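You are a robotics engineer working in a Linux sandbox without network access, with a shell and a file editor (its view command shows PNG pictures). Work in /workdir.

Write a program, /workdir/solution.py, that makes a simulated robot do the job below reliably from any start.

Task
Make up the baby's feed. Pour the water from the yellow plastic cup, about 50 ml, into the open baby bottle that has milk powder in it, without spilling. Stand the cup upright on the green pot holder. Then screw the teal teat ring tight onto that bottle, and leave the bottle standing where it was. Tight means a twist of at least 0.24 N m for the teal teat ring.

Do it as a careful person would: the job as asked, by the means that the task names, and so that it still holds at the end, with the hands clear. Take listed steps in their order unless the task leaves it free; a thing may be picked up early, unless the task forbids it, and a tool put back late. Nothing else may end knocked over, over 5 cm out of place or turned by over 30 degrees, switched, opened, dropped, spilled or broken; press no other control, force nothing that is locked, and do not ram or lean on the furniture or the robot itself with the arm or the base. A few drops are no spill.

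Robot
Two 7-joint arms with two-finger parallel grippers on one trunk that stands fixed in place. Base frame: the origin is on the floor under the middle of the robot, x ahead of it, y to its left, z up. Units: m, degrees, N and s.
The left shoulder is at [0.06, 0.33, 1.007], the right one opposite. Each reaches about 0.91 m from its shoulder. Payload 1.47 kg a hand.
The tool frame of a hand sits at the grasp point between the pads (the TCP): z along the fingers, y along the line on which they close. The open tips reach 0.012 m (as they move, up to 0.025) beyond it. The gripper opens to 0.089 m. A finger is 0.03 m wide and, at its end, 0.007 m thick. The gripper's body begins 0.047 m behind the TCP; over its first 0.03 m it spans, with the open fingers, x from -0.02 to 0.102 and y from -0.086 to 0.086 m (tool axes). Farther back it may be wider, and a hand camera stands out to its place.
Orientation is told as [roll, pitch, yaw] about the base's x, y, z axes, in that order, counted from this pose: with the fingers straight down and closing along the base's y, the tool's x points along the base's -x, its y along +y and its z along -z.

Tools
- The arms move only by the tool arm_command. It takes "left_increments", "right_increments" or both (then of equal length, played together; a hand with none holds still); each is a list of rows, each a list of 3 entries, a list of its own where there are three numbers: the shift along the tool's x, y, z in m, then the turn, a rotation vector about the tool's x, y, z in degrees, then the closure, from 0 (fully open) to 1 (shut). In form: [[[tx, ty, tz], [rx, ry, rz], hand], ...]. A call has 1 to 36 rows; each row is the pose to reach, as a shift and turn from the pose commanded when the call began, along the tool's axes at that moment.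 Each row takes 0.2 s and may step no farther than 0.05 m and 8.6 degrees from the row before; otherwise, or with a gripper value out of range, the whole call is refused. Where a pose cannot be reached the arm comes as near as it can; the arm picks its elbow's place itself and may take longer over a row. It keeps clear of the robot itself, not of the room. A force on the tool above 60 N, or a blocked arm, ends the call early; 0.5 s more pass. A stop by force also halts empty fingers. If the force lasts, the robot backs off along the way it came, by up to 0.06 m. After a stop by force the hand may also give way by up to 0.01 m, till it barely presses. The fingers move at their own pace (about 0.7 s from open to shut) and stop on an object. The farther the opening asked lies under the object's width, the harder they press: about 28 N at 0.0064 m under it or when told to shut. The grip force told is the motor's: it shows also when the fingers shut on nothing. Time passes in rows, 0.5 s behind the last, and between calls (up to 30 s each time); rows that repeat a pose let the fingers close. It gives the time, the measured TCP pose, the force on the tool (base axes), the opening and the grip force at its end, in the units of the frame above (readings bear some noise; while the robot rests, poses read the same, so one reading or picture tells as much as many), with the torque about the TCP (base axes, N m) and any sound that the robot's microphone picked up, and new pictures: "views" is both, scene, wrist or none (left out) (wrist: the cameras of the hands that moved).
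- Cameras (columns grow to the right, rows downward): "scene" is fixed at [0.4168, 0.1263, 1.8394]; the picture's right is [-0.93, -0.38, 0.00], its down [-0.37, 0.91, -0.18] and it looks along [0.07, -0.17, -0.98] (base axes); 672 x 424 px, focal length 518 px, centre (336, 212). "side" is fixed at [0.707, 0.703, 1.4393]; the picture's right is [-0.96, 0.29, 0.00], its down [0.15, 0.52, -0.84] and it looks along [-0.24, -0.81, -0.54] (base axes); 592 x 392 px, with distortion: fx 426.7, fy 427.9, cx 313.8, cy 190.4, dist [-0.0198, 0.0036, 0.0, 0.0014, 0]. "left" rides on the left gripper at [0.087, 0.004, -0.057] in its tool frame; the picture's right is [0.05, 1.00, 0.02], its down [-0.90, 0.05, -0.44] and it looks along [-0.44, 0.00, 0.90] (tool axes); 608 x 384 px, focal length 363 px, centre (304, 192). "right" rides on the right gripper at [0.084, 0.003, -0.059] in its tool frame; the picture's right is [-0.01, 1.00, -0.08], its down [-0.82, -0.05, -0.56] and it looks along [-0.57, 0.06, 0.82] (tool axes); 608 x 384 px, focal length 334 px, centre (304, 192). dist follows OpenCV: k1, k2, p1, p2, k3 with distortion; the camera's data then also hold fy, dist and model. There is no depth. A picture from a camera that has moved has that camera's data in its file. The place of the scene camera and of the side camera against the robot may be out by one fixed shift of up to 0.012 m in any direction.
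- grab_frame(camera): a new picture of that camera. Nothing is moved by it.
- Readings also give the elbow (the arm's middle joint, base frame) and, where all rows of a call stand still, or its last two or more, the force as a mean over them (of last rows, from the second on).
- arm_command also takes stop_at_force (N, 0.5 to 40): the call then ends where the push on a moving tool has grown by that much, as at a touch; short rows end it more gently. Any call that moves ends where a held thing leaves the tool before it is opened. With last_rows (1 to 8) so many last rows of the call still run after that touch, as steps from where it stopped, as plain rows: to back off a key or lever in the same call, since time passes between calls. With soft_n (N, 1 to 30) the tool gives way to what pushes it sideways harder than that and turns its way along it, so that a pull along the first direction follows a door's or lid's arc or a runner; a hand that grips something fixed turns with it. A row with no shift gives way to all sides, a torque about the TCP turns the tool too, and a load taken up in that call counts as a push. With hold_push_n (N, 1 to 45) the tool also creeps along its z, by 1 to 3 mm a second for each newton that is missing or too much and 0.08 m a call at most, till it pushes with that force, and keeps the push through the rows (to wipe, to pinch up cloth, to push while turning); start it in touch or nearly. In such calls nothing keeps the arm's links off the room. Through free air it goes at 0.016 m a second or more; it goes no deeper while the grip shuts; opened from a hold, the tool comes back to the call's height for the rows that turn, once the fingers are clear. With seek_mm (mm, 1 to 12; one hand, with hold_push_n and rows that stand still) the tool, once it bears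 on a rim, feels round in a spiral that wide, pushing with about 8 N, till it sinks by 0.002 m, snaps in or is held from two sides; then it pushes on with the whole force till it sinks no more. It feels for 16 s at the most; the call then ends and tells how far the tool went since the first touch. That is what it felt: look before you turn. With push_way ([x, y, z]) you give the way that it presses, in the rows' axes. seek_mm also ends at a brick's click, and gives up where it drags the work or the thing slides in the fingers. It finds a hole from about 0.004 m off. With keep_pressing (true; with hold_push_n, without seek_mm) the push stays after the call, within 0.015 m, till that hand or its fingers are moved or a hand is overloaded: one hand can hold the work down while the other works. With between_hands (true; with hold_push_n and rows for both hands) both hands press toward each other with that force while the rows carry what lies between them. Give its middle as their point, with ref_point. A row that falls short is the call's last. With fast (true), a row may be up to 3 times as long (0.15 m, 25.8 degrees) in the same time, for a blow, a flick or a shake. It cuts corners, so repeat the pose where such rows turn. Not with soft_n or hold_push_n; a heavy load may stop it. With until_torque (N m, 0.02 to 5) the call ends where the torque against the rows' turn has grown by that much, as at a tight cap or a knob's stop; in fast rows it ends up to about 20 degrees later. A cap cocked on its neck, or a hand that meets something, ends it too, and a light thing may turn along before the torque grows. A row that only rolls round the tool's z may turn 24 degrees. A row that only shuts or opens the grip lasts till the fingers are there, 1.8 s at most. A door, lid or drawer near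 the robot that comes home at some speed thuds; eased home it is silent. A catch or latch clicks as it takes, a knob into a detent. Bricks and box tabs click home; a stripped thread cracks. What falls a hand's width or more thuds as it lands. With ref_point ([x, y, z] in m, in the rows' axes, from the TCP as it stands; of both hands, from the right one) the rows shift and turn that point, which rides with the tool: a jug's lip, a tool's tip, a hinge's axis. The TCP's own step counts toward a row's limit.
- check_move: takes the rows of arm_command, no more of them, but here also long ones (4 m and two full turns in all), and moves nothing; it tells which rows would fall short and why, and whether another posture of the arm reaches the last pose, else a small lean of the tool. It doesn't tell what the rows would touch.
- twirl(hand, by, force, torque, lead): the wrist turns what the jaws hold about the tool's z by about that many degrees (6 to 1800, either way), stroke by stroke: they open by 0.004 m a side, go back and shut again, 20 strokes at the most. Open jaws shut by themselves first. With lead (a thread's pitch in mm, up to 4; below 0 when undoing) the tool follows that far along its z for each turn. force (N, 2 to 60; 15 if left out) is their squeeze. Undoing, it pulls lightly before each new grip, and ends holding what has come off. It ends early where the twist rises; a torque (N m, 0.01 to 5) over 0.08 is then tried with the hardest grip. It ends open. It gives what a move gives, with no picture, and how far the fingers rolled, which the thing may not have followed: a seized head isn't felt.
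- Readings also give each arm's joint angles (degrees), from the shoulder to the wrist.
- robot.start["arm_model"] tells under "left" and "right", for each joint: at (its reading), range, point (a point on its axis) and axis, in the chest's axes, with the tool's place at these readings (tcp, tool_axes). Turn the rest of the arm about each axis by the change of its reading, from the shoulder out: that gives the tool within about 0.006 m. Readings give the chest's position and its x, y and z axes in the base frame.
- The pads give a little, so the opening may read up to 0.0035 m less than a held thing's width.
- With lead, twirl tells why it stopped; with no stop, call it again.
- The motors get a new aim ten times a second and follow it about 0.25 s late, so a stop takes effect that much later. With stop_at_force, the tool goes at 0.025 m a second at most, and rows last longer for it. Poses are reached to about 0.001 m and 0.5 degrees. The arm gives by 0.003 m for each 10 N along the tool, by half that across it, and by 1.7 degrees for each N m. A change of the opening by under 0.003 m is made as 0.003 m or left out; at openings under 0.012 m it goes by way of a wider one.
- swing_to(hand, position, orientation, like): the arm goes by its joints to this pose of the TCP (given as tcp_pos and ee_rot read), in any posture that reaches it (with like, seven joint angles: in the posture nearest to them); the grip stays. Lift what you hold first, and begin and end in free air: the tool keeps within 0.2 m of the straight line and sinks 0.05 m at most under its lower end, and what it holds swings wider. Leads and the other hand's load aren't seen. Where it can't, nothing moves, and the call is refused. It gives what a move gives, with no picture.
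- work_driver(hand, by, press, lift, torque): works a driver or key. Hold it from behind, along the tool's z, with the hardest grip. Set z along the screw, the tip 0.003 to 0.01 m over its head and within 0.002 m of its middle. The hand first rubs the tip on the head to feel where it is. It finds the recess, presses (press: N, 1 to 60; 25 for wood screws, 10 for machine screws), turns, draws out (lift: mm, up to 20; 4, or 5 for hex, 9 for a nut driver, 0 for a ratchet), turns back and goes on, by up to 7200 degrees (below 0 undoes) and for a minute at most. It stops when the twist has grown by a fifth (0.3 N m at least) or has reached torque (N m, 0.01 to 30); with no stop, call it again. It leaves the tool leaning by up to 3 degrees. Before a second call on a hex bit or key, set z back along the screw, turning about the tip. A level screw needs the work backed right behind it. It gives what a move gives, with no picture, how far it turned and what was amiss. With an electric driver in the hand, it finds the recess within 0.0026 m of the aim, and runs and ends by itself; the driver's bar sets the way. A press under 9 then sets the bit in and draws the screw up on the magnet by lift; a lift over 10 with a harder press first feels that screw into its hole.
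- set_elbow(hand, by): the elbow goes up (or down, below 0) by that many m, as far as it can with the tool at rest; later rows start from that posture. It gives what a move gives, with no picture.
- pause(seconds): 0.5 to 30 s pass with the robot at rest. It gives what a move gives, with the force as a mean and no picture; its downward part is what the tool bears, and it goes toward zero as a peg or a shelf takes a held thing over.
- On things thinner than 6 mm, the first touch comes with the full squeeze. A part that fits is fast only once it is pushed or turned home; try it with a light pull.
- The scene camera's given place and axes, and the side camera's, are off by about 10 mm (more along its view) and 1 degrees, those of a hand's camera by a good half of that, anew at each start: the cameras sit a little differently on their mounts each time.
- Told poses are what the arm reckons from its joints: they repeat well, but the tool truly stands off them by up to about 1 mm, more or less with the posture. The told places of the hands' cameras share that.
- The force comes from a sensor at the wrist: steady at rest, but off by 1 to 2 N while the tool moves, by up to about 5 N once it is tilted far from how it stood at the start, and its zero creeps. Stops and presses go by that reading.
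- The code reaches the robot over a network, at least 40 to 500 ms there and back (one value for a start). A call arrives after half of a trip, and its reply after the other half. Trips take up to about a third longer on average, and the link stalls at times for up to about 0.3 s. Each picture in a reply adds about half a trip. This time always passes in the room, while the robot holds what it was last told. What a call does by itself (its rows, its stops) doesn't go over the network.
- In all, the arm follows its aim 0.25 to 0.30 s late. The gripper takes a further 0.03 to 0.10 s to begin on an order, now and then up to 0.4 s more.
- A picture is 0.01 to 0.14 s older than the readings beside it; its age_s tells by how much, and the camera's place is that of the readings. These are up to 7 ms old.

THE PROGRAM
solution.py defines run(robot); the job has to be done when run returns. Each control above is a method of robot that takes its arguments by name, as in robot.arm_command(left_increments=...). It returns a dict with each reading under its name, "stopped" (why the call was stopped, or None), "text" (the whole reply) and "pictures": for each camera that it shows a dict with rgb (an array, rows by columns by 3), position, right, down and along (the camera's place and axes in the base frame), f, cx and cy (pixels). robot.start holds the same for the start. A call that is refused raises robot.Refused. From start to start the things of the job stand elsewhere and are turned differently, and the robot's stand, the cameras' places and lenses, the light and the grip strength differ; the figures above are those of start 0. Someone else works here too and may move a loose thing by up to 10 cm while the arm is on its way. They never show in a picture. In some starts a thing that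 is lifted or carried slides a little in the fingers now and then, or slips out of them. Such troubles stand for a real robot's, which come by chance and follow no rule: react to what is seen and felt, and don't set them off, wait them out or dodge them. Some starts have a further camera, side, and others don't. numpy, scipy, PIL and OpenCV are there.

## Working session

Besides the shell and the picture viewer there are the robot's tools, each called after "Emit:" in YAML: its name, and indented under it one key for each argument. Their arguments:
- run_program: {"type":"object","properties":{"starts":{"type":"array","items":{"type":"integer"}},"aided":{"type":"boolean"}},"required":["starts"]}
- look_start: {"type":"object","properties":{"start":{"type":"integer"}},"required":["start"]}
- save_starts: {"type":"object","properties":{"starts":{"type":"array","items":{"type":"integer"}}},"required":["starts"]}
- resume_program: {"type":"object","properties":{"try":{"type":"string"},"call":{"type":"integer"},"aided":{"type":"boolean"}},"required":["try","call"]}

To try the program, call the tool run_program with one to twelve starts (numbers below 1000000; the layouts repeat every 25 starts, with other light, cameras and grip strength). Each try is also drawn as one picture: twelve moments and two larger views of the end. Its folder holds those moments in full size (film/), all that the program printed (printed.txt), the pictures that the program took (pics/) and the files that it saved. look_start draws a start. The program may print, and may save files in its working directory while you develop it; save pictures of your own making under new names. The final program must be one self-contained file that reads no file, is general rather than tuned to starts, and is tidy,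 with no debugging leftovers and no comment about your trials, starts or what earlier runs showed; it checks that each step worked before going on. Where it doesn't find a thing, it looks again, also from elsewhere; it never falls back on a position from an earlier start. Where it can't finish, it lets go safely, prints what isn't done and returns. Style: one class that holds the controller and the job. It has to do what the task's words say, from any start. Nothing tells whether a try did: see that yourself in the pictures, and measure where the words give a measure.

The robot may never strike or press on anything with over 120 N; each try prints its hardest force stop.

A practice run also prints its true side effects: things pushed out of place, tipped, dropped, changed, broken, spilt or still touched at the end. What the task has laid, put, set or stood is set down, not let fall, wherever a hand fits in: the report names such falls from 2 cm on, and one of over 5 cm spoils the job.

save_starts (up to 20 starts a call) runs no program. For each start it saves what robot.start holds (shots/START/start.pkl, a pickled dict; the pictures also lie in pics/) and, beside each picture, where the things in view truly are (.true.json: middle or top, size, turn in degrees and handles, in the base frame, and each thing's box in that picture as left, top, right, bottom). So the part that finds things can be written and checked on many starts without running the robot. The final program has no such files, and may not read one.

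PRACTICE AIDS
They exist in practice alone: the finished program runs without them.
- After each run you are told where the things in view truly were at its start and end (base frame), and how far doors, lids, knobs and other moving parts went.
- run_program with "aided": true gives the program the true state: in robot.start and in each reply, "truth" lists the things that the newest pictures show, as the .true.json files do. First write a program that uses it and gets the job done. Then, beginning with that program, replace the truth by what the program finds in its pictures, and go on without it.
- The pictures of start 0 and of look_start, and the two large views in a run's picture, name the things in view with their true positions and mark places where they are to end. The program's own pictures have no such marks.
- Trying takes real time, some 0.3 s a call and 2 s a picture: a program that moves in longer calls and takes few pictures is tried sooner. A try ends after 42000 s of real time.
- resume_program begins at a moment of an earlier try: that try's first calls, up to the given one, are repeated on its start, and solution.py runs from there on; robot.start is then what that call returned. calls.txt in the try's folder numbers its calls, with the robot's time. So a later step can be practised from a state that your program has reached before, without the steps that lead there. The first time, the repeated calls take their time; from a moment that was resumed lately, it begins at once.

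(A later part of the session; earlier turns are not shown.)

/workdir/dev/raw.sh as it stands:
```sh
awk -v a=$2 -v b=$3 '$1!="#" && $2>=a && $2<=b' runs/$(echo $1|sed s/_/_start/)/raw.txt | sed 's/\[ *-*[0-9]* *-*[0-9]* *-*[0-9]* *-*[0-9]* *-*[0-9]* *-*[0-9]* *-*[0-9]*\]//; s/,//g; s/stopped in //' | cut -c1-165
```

Emit:
run_program:
  starts: [1044,1028,1031,1032,1035,1018,1016,1029,1045]
  aided: true

```text
start 1044: the program ran to its end; ended at 291 s after 163 calls; force stops 0; side effects: bottle was pushed out of place; bottle is still touched; bottle/cap is still touched; picture: runs/029_start1044/film.png
truly, at the start (base frame, m): plastic cup middle [0.442, -0.063, 0.904], turned -138.0 degrees; baby bottle middle [0.784, -0.174, 0.9], turned 163.0 degrees; pot holder middle [0.457, 0.183, 0.86], turned -172.0 degrees; teal teat ring middle [0.477, -0.242, 0.881], turned -120.0 degrees; kettle lid middle [0.674, -0.387, 1.039], turned to -0.0 degrees (shut 0.0, open 80.0)
truly, at the end (base frame, m): plastic cup middle [0.442, -0.063, 0.904], turned -138.0 degrees; baby bottle middle [0.584, 0.029, 0.9], turned 164.0 degrees; pot holder middle [0.457, 0.183, 0.86], turned -172.0 degrees; teal teat ring middle [0.584, 0.029, 0.966], turned -133.0 degrees; milk powder jar middle [0.712, 0.044, 0.901], turned -127.0 degrees; measuring scoop middle [0.727, 0.029, 0.895], turned 142.0 degrees; jar lid middle [0.657, -0.152, 0.861], turned -66.0 degrees; kettle lid middle [0.674, -0.387, 1.039], turned to -0.0 degrees (shut 0.0, open 80.0); baby bottle hood middle [0.924, -0.234, 0.879], turned -90.0 degrees
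truly, parts that move: kettle lid turns from 0 (shut) to 80 (open) degrees: -0 at the start, -0 to -0 on the way, -0 at the end; kettle switch turns from 0 (shut) to 12 (open) degrees: 0 at the start, 0 to 0 on the way, 0 at the end
lay
Trouble: laid over
experiment over

start 1028: the program ran to its end; ended at 305 s after 159 calls; force stops 0; side effects: bottle is still touched; bottle/cap is still touched; picture: runs/029_start1028/film.png
truly, at the start (base frame, m): plastic cup middle [0.498, -0.25, 0.9], turned -68.0 degrees; baby bottle middle [0.561, -0.134, 0.896], turned -107.0 degrees; pot holder middle [0.704, 0.227, 0.856], turned -1.0 degrees; kettle switch middle [0.682, -0.404, 1.038], turned to 0.0 degrees (shut 0.0, open 12.0)
truly, at the end (base frame, m): plastic cup middle [0.498, -0.25, 0.9], turned -68.0 degrees; baby bottle middle [0.559, -0.11, 0.896], turned -116.0 degrees; pot holder middle [0.704, 0.227, 0.856], turned -1.0 degrees; teal teat ring middle [0.559, -0.111, 0.962], turned -156.0 degrees; jar lid middle [0.729, -0.161, 0.857], turned -48.0 degrees; milk powder jar middle [0.832, -0.016, 0.897], turned -117.0 degrees; measuring scoop middle [0.849, -0.029, 0.891], turned 152.0 degrees; kettle switch middle [0.682, -0.404, 1.038], turned to 0.0 degrees (shut 0.0, open 12.0); electric kettle middle [0.762, -0.405, 0.947], turned 180.0 degrees; kettle lid middle [0.789, -0.405, 1.035], turned to -0.0 degrees (shut 0.0, open 80.0)
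truly, parts that move: kettle switch turns from 0 (shut) to 12 (open) degrees: 0 at the start, 0 to 0 on the way, 0 at the end; kettle lid turns from 0 (shut) to 80 (open) degrees: -0 at the start, -0 to -0 on the way, -0 at the end
lay
Trouble: the ring slipped out of the right hand
experiment over

start 1031: the program ran to its end; ended at 334 s after 162 calls; force stops 0; side effects: bottle was pushed out of place; bottle is still touched; bottle/cap is still touched; picture: runs/029_start1031/film.png
truly, at the start (base frame, m): plastic cup middle [0.458, 0.343, 0.903], turned -131.0 degrees; baby bottle middle [0.716, 0.515, 0.899], turned 93.0 degrees; pot holder middle [0.276, 0.535, 0.858], turned 18.0 degrees; milk powder jar middle [0.537, 0.466, 0.9], turned -97.0 degrees; measuring scoop middle [0.557, 0.46, 0.893], turned 172.0 degrees
truly, at the end (base frame, m): plastic cup middle [0.458, 0.343, 0.903], turned -131.0 degrees; baby bottle middle [0.62, 0.109, 0.899], turned 86.0 degrees; pot holder middle [0.276, 0.535, 0.858], turned 18.0 degrees; teal teat ring middle [0.62, 0.109, 0.965], turned -92.0 degrees; electric kettle middle [0.877, 0.129, 0.949], turned -131.0 degrees; kettle lid middle [0.895, 0.149, 1.037], turned to -0.0 degrees (shut 0.0, open 80.0); jar lid middle [0.643, 0.412, 0.859], turned -73.0 degrees; measuring scoop middle [0.557, 0.46, 0.893], turned 172.0 degrees; milk powder jar middle [0.537, 0.466, 0.9], turned -97.0 degrees; baby bottle hood middle [0.889, 0.458, 0.877], turned -51.0 degrees
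truly, parts that move: ceiling light switch turns from -7 (shut) to 7 (open) degrees: 7 at the start, 7 to 7 on the way, 7 at the end; sink light switch turns from -7 (shut) to 7 (open) degrees: -7 at the start, -7 to -7 on the way, -7 at the end; right socket switch turns from -7 (shut) to 7 (open) degrees: -7 at the start, -7 to -7 on the way, -7 at the end; left socket switch turns from -7 (shut) to 7 (open) degrees: -7 at the start, -7 to -7 on the way, -7 at the end; kettle lid turns from 0 (shut) to 80 (open) degrees: -0 at the start, -0 to -0 on the way, -0 at the end; kettle switch turns from 0 (shut) to 12 (open) degrees: 0 at the start, 0 to 0 on the way, 0 at the end; right middle cupboard door turns from 0 (shut) to 92 (open) degrees: 0 at the start, 0 to 0 on the way, 0 at the end; kitchen scale tare button slides from 0 (shut) to 2 (open) mm: -0 at the start, -0 to -0 on the way, -0 at the end
lay
Trouble: laid over
Trouble: the left arm did not get there: it fell short
Trouble: the left arm did not get there: it fell short
experiment over

start 1032: the program ran to its end; ended at 287 s after 180 calls; force stops 0; side effects: bottle/cap on the floor; picture: runs/029_start1032/film.png
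truly, at the start (base frame, m): plastic cup middle [0.58, 0.092, 0.897], turned -3.0 degrees; baby bottle middle [0.515, -0.113, 0.893], turned 31.0 degrees; pot holder middle [0.653, 0.254, 0.853], turned -82.0 degrees; teal teat ring middle [0.519, -0.199, 0.874], turned -112.0 degrees; kettle lid middle [0.679, -0.382, 1.032], turned to -0.0 degrees (shut 0.0, open 80.0); jar lid middle [0.624, -0.123, 0.854], turned -142.0 degrees
truly, at the end (base frame, m): plastic cup middle [0.58, 0.092, 0.897], turned -3.0 degrees; baby bottle middle [0.515, -0.113, 0.893], turned 31.0 degrees; pot holder middle [0.653, 0.254, 0.853], turned -82.0 degrees
truly, parts that move: kettle lid turns from 0 (shut) to 80 (open) degrees: -0 at the start, -0 to -0 on the way, -0 at the end; kettle switch turns from 0 (shut) to 12 (open) degrees: 0 at the start, 0 to 0 on the way, 0 at the end; right middle cupboard door turns from 0 (shut) to 92 (open) degrees: 0 at the start, 0 to 0 on the way, 0 at the end
drop
Trouble: laid over
Trouble: not seen standing: ring
Trouble: not seen standing: ring
Trouble: not seen standing: ring
Not done: standing the cup on the pot holder, screwing the ring tight

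start 1035: the program ran to its end; ended at 346 s after 166 calls; force stops 0; side effects: bottle was pushed out of place; bottle is still touched; bottle/cap is still touched; picture: runs/029_start1035/film.png
truly, at the start (base frame, m): plastic cup middle [0.612, -0.03, 0.901], turned 100.0 degrees; baby bottle middle [0.885, -0.032, 0.897], turned 25.0 degrees; pot holder middle [0.804, 0.276, 0.857], turned -54.0 degrees; teal teat ring middle [0.619, -0.199, 0.878], turned -142.0 degrees
truly, at the end (base frame, m): plastic cup middle [0.612, -0.03, 0.901], turned 100.0 degrees; baby bottle middle [0.559, 0.109, 0.897], turned 21.0 degrees; pot holder middle [0.804, 0.276, 0.857], turned -54.0 degrees; teal teat ring middle [0.56, 0.109, 0.963], turned -141.0 degrees; milk powder jar middle [0.707, 0.054, 0.898], turned -34.0 degrees; measuring scoop middle [0.721, 0.07, 0.891], turned -124.0 degrees; jar lid middle [0.731, -0.093, 0.857], turned -123.0 degrees; onion end middle [0.594, 0.56, 0.868], turned 32.0 degrees
truly, parts that move: sink light switch turns from -7 (shut) to 7 (open) degrees: -7 at the start, -7 to -7 on the way, -7 at the end; ceiling light switch turns from -7 (shut) to 7 (open) degrees: 7 at the start, 7 to 7 on the way, 7 at the end; left socket switch turns from -7 (shut) to 7 (open) degrees: -7 at the start, -7 to -7 on the way, -7 at the end; right socket switch turns from -7 (shut) to 7 (open) degrees: -7 at the start, -7 to -7 on the way, -7 at the end; kettle switch turns from 0 (shut) to 12 (open) degrees: 0 at the start, 0 to 0 on the way, 0 at the end; kettle lid turns from 0 (shut) to 80 (open) degrees: -0 at the start, -0 to -0 on the way, -0 at the end
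lay
Trouble: laid over
experiment over

start 1018: the program ran to its end; ended at 288 s after 160 calls; force stops 0; side effects: bottle was pushed out of place; bottle is still touched; bottle/cap is still touched; picture: runs/029_start1018/film.png
truly, at the start (base frame, m): plastic cup middle [0.487, -0.319, 0.892], turned 70.0 degrees; baby bottle middle [0.711, -0.562, 0.888], turned 79.0 degrees; pot holder middle [0.608, -0.127, 0.847], turned -109.0 degrees; kettle lid middle [0.384, -0.689, 1.026], turned to -0.0 degrees (shut 0.0, open 80.0); kettle switch middle [0.277, -0.694, 1.03], turned to 0.0 degrees (shut 0.0, open 12.0); teal teat ring middle [0.321, -0.524, 0.869], turned -141.0 degrees; jar lid middle [0.478, -0.46, 0.849], turned -174.0 degrees; milk powder jar middle [0.587, -0.377, 0.889], turned 180.0 degrees; measuring scoop middle [0.584, -0.398, 0.882], turned 89.0 degrees; electric kettle middle [0.357, -0.69, 0.938], turned -177.0 degrees
truly, at the end (base frame, m): plastic cup middle [0.487, -0.319, 0.892], turned 70.0 degrees; baby bottle middle [0.438, -0.23, 0.888], turned 76.0 degrees; pot holder middle [0.608, -0.127, 0.847], turned -109.0 degrees; teal teat ring middle [0.438, -0.23, 0.954], turned -172.0 degrees; milk powder jar middle [0.587, -0.377, 0.889], turned 180.0 degrees; measuring scoop middle [0.584, -0.398, 0.882], turned 89.0 degrees; jar lid middle [0.478, -0.46, 0.849], turned -174.0 degrees
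truly, parts that move: kettle lid turns from 0 (shut) to 80 (open) degrees: -0 at the start, -0 to -0 on the way, -0 at the end; kettle switch turns from 0 (shut) to 12 (open) degrees: 0 at the start, 0 to 0 on the way, 0 at the end; right socket switch turns from -7 (shut) to 7 (open) degrees: -7 at the start, -7 to -7 on the way, -7 at the end; left socket switch turns from -7 (shut) to 7 (open) degrees: -7 at the start, -7 to -7 on the way, -7 at the end; right middle cupboard door turns from 0 (shut) to 92 (open) degrees: 0 at the start, 0 to 0 on the way, 0 at the end
lay
Trouble: laid over
experiment over

start 1016: the program crashed; ended at 102 s after 50 calls; force stops 0; side effects: bottle/cap is still touched; picture: runs/029_start1016/film.png
truly, at the start (base frame, m): plastic cup middle [0.474, 0.034, 0.892], turned 5.0 degrees; baby bottle middle [0.536, -0.178, 0.888], turned 60.0 degrees; pot holder middle [0.517, 0.228, 0.848], turned -88.0 degrees
truly, at the end (base frame, m): plastic cup middle [0.474, 0.034, 0.892], turned 5.0 degrees; baby bottle middle [0.536, -0.178, 0.888], turned 60.0 degrees; pot holder middle [0.517, 0.228, 0.848], turned -88.0 degrees; teal teat ring middle [0.62, -0.11, 0.908], turned -19.0 degrees; jar lid middle [0.699, 0.006, 0.849], turned -100.0 degrees; electric kettle middle [0.795, -0.273, 0.938], turned -118.0 degrees; kettle lid middle [0.808, -0.249, 1.026], turned to -0.0 degrees (shut 0.0, open 80.0); milk powder jar middle [0.785, 0.126, 0.889], turned -41.0 degrees; kettle switch middle [0.757, -0.343, 1.03], turned to 0.0 degrees (shut 0.0, open 12.0); measuring scoop middle [0.801, 0.14, 0.882], turned -132.0 degrees
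truly, parts that move: kettle lid turns from 0 (shut) to 80 (open) degrees: -0 at the start, -0 to -0 on the way, -0 at the end; kettle switch turns from 0 (shut) to 12 (open) degrees: 0 at the start, 0 to 0 on the way, 0 at the end
lay
Traceback (most recent call last):
  File "solution.py", line 1562, in run
    try: f.run()
         ~~~~~^^
  File "solution.py", line 1498, in run
    if self.succeeds(step):
       ~~~~~~~~~~~~~^^^^^^
  File "solution.py", line 1490, in succeeds
    step()
    ~~~~^^
  File "solution.py", line 1471, in work
    self.pour()
    ~~~~~~~~~^^
  File "solution.py", line 1587, in pour
    c=f.trace(h,f.posture(h),ways,.045,ignore=['ring'])[1]+rng.uniform(0,2,len(ways)); assert np.isfinite(c.min())
                                                                                              ~~~~~~~~~~~^^^^^^^^^
AssertionError

start 1029: the program ran to its end; ended at 506 s after 256 calls; force stops 0; side effects: bottle was pushed out of place; bottle is still touched; bottle/cap is still touched; picture: runs/029_start1029/film.png
truly, at the start (base frame, m): plastic cup middle [0.432, -0.246, 0.895], turned 38.0 degrees; baby bottle middle [0.786, -0.171, 0.891], turned -71.0 degrees; pot holder middle [0.821, 0.161, 0.85], turned 98.0 degrees
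truly, at the end (base frame, m): plastic cup middle [0.815, 0.157, 0.905], turned 47.0 degrees; baby bottle middle [0.48, -0.031, 0.891], turned -71.0 degrees; pot holder middle [0.821, 0.161, 0.85], turned 98.0 degrees; teal teat ring middle [0.48, -0.031, 0.957], turned 105.0 degrees; jar lid middle [0.606, -0.11, 0.852], turned -104.0 degrees; milk powder jar middle [0.68, 0.039, 0.892], turned -97.0 degrees
truly, parts that move: right socket switch turns from -7 (shut) to 7 (open) degrees: -7 at the start, -7 to -7 on the way, -7 at the end; left socket switch turns from -7 (shut) to 7 (open) degrees: -7 at the start, -7 to -7 on the way, -7 at the end; kettle switch turns from 0 (shut) to 12 (open) degrees: 0 at the start, 0 to 0 on the way, 0 at the end; kettle lid turns from 0 (shut) to 80 (open) degrees: -0 at the start, -0 to -0 on the way, -0 at the end; right middle cupboard door turns from 0 (shut) to 92 (open) degrees: 0 at the start, 0 to 0 on the way, 0 at the end
moved
Trouble: the cup is not where it was expected
Trouble: the ring is not where it was expected
experiment over

start 1045: the program ran to its end; ended at 431 s after 214 calls; force stops 0; side effects: none; picture: runs/029_start1045/film.png
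truly, at the start (base frame, m): plastic cup middle [0.725, -0.2, 0.901], turned -9.0 degrees; baby bottle middle [0.51, -0.175, 0.897], turned 101.0 degrees; pot holder middle [0.504, 0.141, 0.857], turned 28.0 degrees
truly, at the end (base frame, m): plastic cup middle [0.725, -0.2, 0.901], turned -9.0 degrees; baby bottle middle [0.51, -0.173, 0.897], turned 102.0 degrees; pot holder middle [0.504, 0.141, 0.857], turned 28.0 degrees
truly, parts that move: kettle lid turns from 0 (shut) to 80 (open) degrees: -0 at the start, -0 to -0 on the way, -0 at the end; kettle switch turns from 0 (shut) to 12 (open) degrees: 0 at the start, 0 to 0 on the way, 0 at the end
screw
Trouble: fake stop
The feed is made up.
```

```bash
cd /workdir; cp -r dev/src dev/src_029; sed -n '1,/map_obs.*XX/p' runs/029_start1028/log.txt | head -14 | sed 's/map_obstacles.* bottle/map bottle/; s/jar.*ring/ring/; s/call [0-9]* //' | tr -s ' ' | cut -c1-120; sh dev/raw.sh 029_1028 84 104; grep -B4 "# clear_hands" runs/029_start1031/raw.txt | cut -c1-180 | head -12
```

```text
0 SCENARIO lay
63 map bottle [ 559 -134] [-1.5 -0.3] ring [ 642 -217] [-1.2 1. ]
63 grasp pic 19 ring right 0.7 [10.9 0. 90. ] [10 28 0 93 0 57 0]
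80 refit ring pic 19 [ 0.9 -1.2] err [-0.3 -0.2] q1.00
82 refit ring pic 20 [ 0.5 -0.2] err [ 0.3 -0.3] q1.00
82 refit ring pic 20 [-0.4 0. ] err [-0.1 -0.3] q1.00
88 grasp w44.5
101 clear_hands pic 21
169 map bottle [ 559 -134] [-1.8 -0.3] ring [480 83] [-18.6 17. ]
169 shift pic 41 ring [520. 150. 850.2]
169 grasp pic 41 ring left 0.5 [-42.5 0. 95. ] [ 31 13 0 113 -1 58 -10]
187 refit ring pic 41 [-0.5 0. ] err [-19.1 17. ] q1.00
188 refit ring pic 42 [0.2 0.3] err [-18.9 17.3] q1.00
188 refit ring pic 42 [-0.1 0. ] err [-19. 17.3] q1.00
48 86.2 arm_c r [0.6439 -0.2196 0.8729] [0.1 -0.2 -169.2] [0.0 -0.2 -0.2] [0.03 0.01 0.0] 0.07 0.1  
49 87.6 arm_c r [0.644 -0.2184 0.8745] [0.0 0.1 -169.0] [-0.2 1.8 2.7] [0.0 0.07 -0.02] 0.0445 27.9  
50 92.8 arm_c r [0.5601 0.0109 0.9982] [0.0 0.0 -169.0] [0.3 -0.2 -0.4] [0.04 0.04 0.0] 0.0439 27.6  
51 99.5 arm_c r [0.5598 0.0101 0.9268] [-0.5 64.3 133.8] [0.3 -0.7 -0.8] [-0.04 -0.05 0.01] 0.0288 0.1  row 31 (right hand): the held thing left the tool; the comman
52 100.8 pause r [0.5599 0.01 0.9268] [-0.6 64.4 133.8] [0.6 -0.5 -0.4] [-0.01 0.0 -0.04] 0.0288 0.1  
53 102.3 arm_c r [0.5599 0.01 0.9268] [-0.6 64.4 133.8] [0.7 -0.6 -0.4] [-0.01 0.01 -0.04] 0.07 0.1  
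51 111.0 arm_c l [0.56, 0.1901, 0.9072] [-0.1, 68.2, 52.3] [0.8, 0.0, 0.7] [0.09, -0.01, -0.07] 0.0452 28.4 [ -12   49   10   72   40  107 -134] 
52 112.0 arm_c l [0.5603, 0.1903, 0.8928] [-0.2, 68.1, 52.3] [1.0, -0.1, 0.6] [0.07, 0.0, -0.1] 0.0452 27.6 [ -12   50   10   72   40  106 -135] 
53 113.5 arm_c l [0.5599, 0.1902, 0.8924] [0.0, 68.1, 52.5] [1.0, -0.3, 0.3] [0.06, 0.04, -0.12] 0.0853 0.1 [ -12   50   10   72   40  106 -135] 
54 115.3 pause l [0.5599, 0.1902, 0.8924] [0.1, 68.1, 52.5] [1.2, -0.2, 0.7] [0.07, 0.02, -0.13] 0.0853 0.0 [ -12   50   10   72   40  106 -135] 
# clear_hands call 54 pic 21
55 117.0 arm_c l [0.5601, 0.1901, 0.8921] [0.1, 68.1, 52.5] [1.1, 0.0, 0.5] [0.06, 0.01, -0.11] 0.07 0.1 [ -12   50   10   72   40  106 -135] 
56 119.3 arm_c l [0.6, 0.2413, 0.9183] [0.0, 68.1, 52.5] [1.1, -0.2, 0.5] [0.07, 0.01, -0.12] 0.07 0.1 [ -15   62   11   47   39  118 -128] 
58 122.0 arm_c l [0.599, 0.2415, 1.0507] [0.0, 68.1, 52.5] [1.2, -0.1, 0.2] [0.03, 0.06, -0.11] 0.07 0.1 [ -14   67   16   20   46  133 -107] 
# clear_hands call 58 pic 22
59 123.5 arm_c l [0.5961, 0.2417, 1.0645] [0.1, 68.1, 52.7] [1.1, 0.0, 0.2] [0.04, 0.04, -0.11] 0.07 0.1 [ -15   66   18   21   46  133 -106] 
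# clear_hands call 59 pic 22
```

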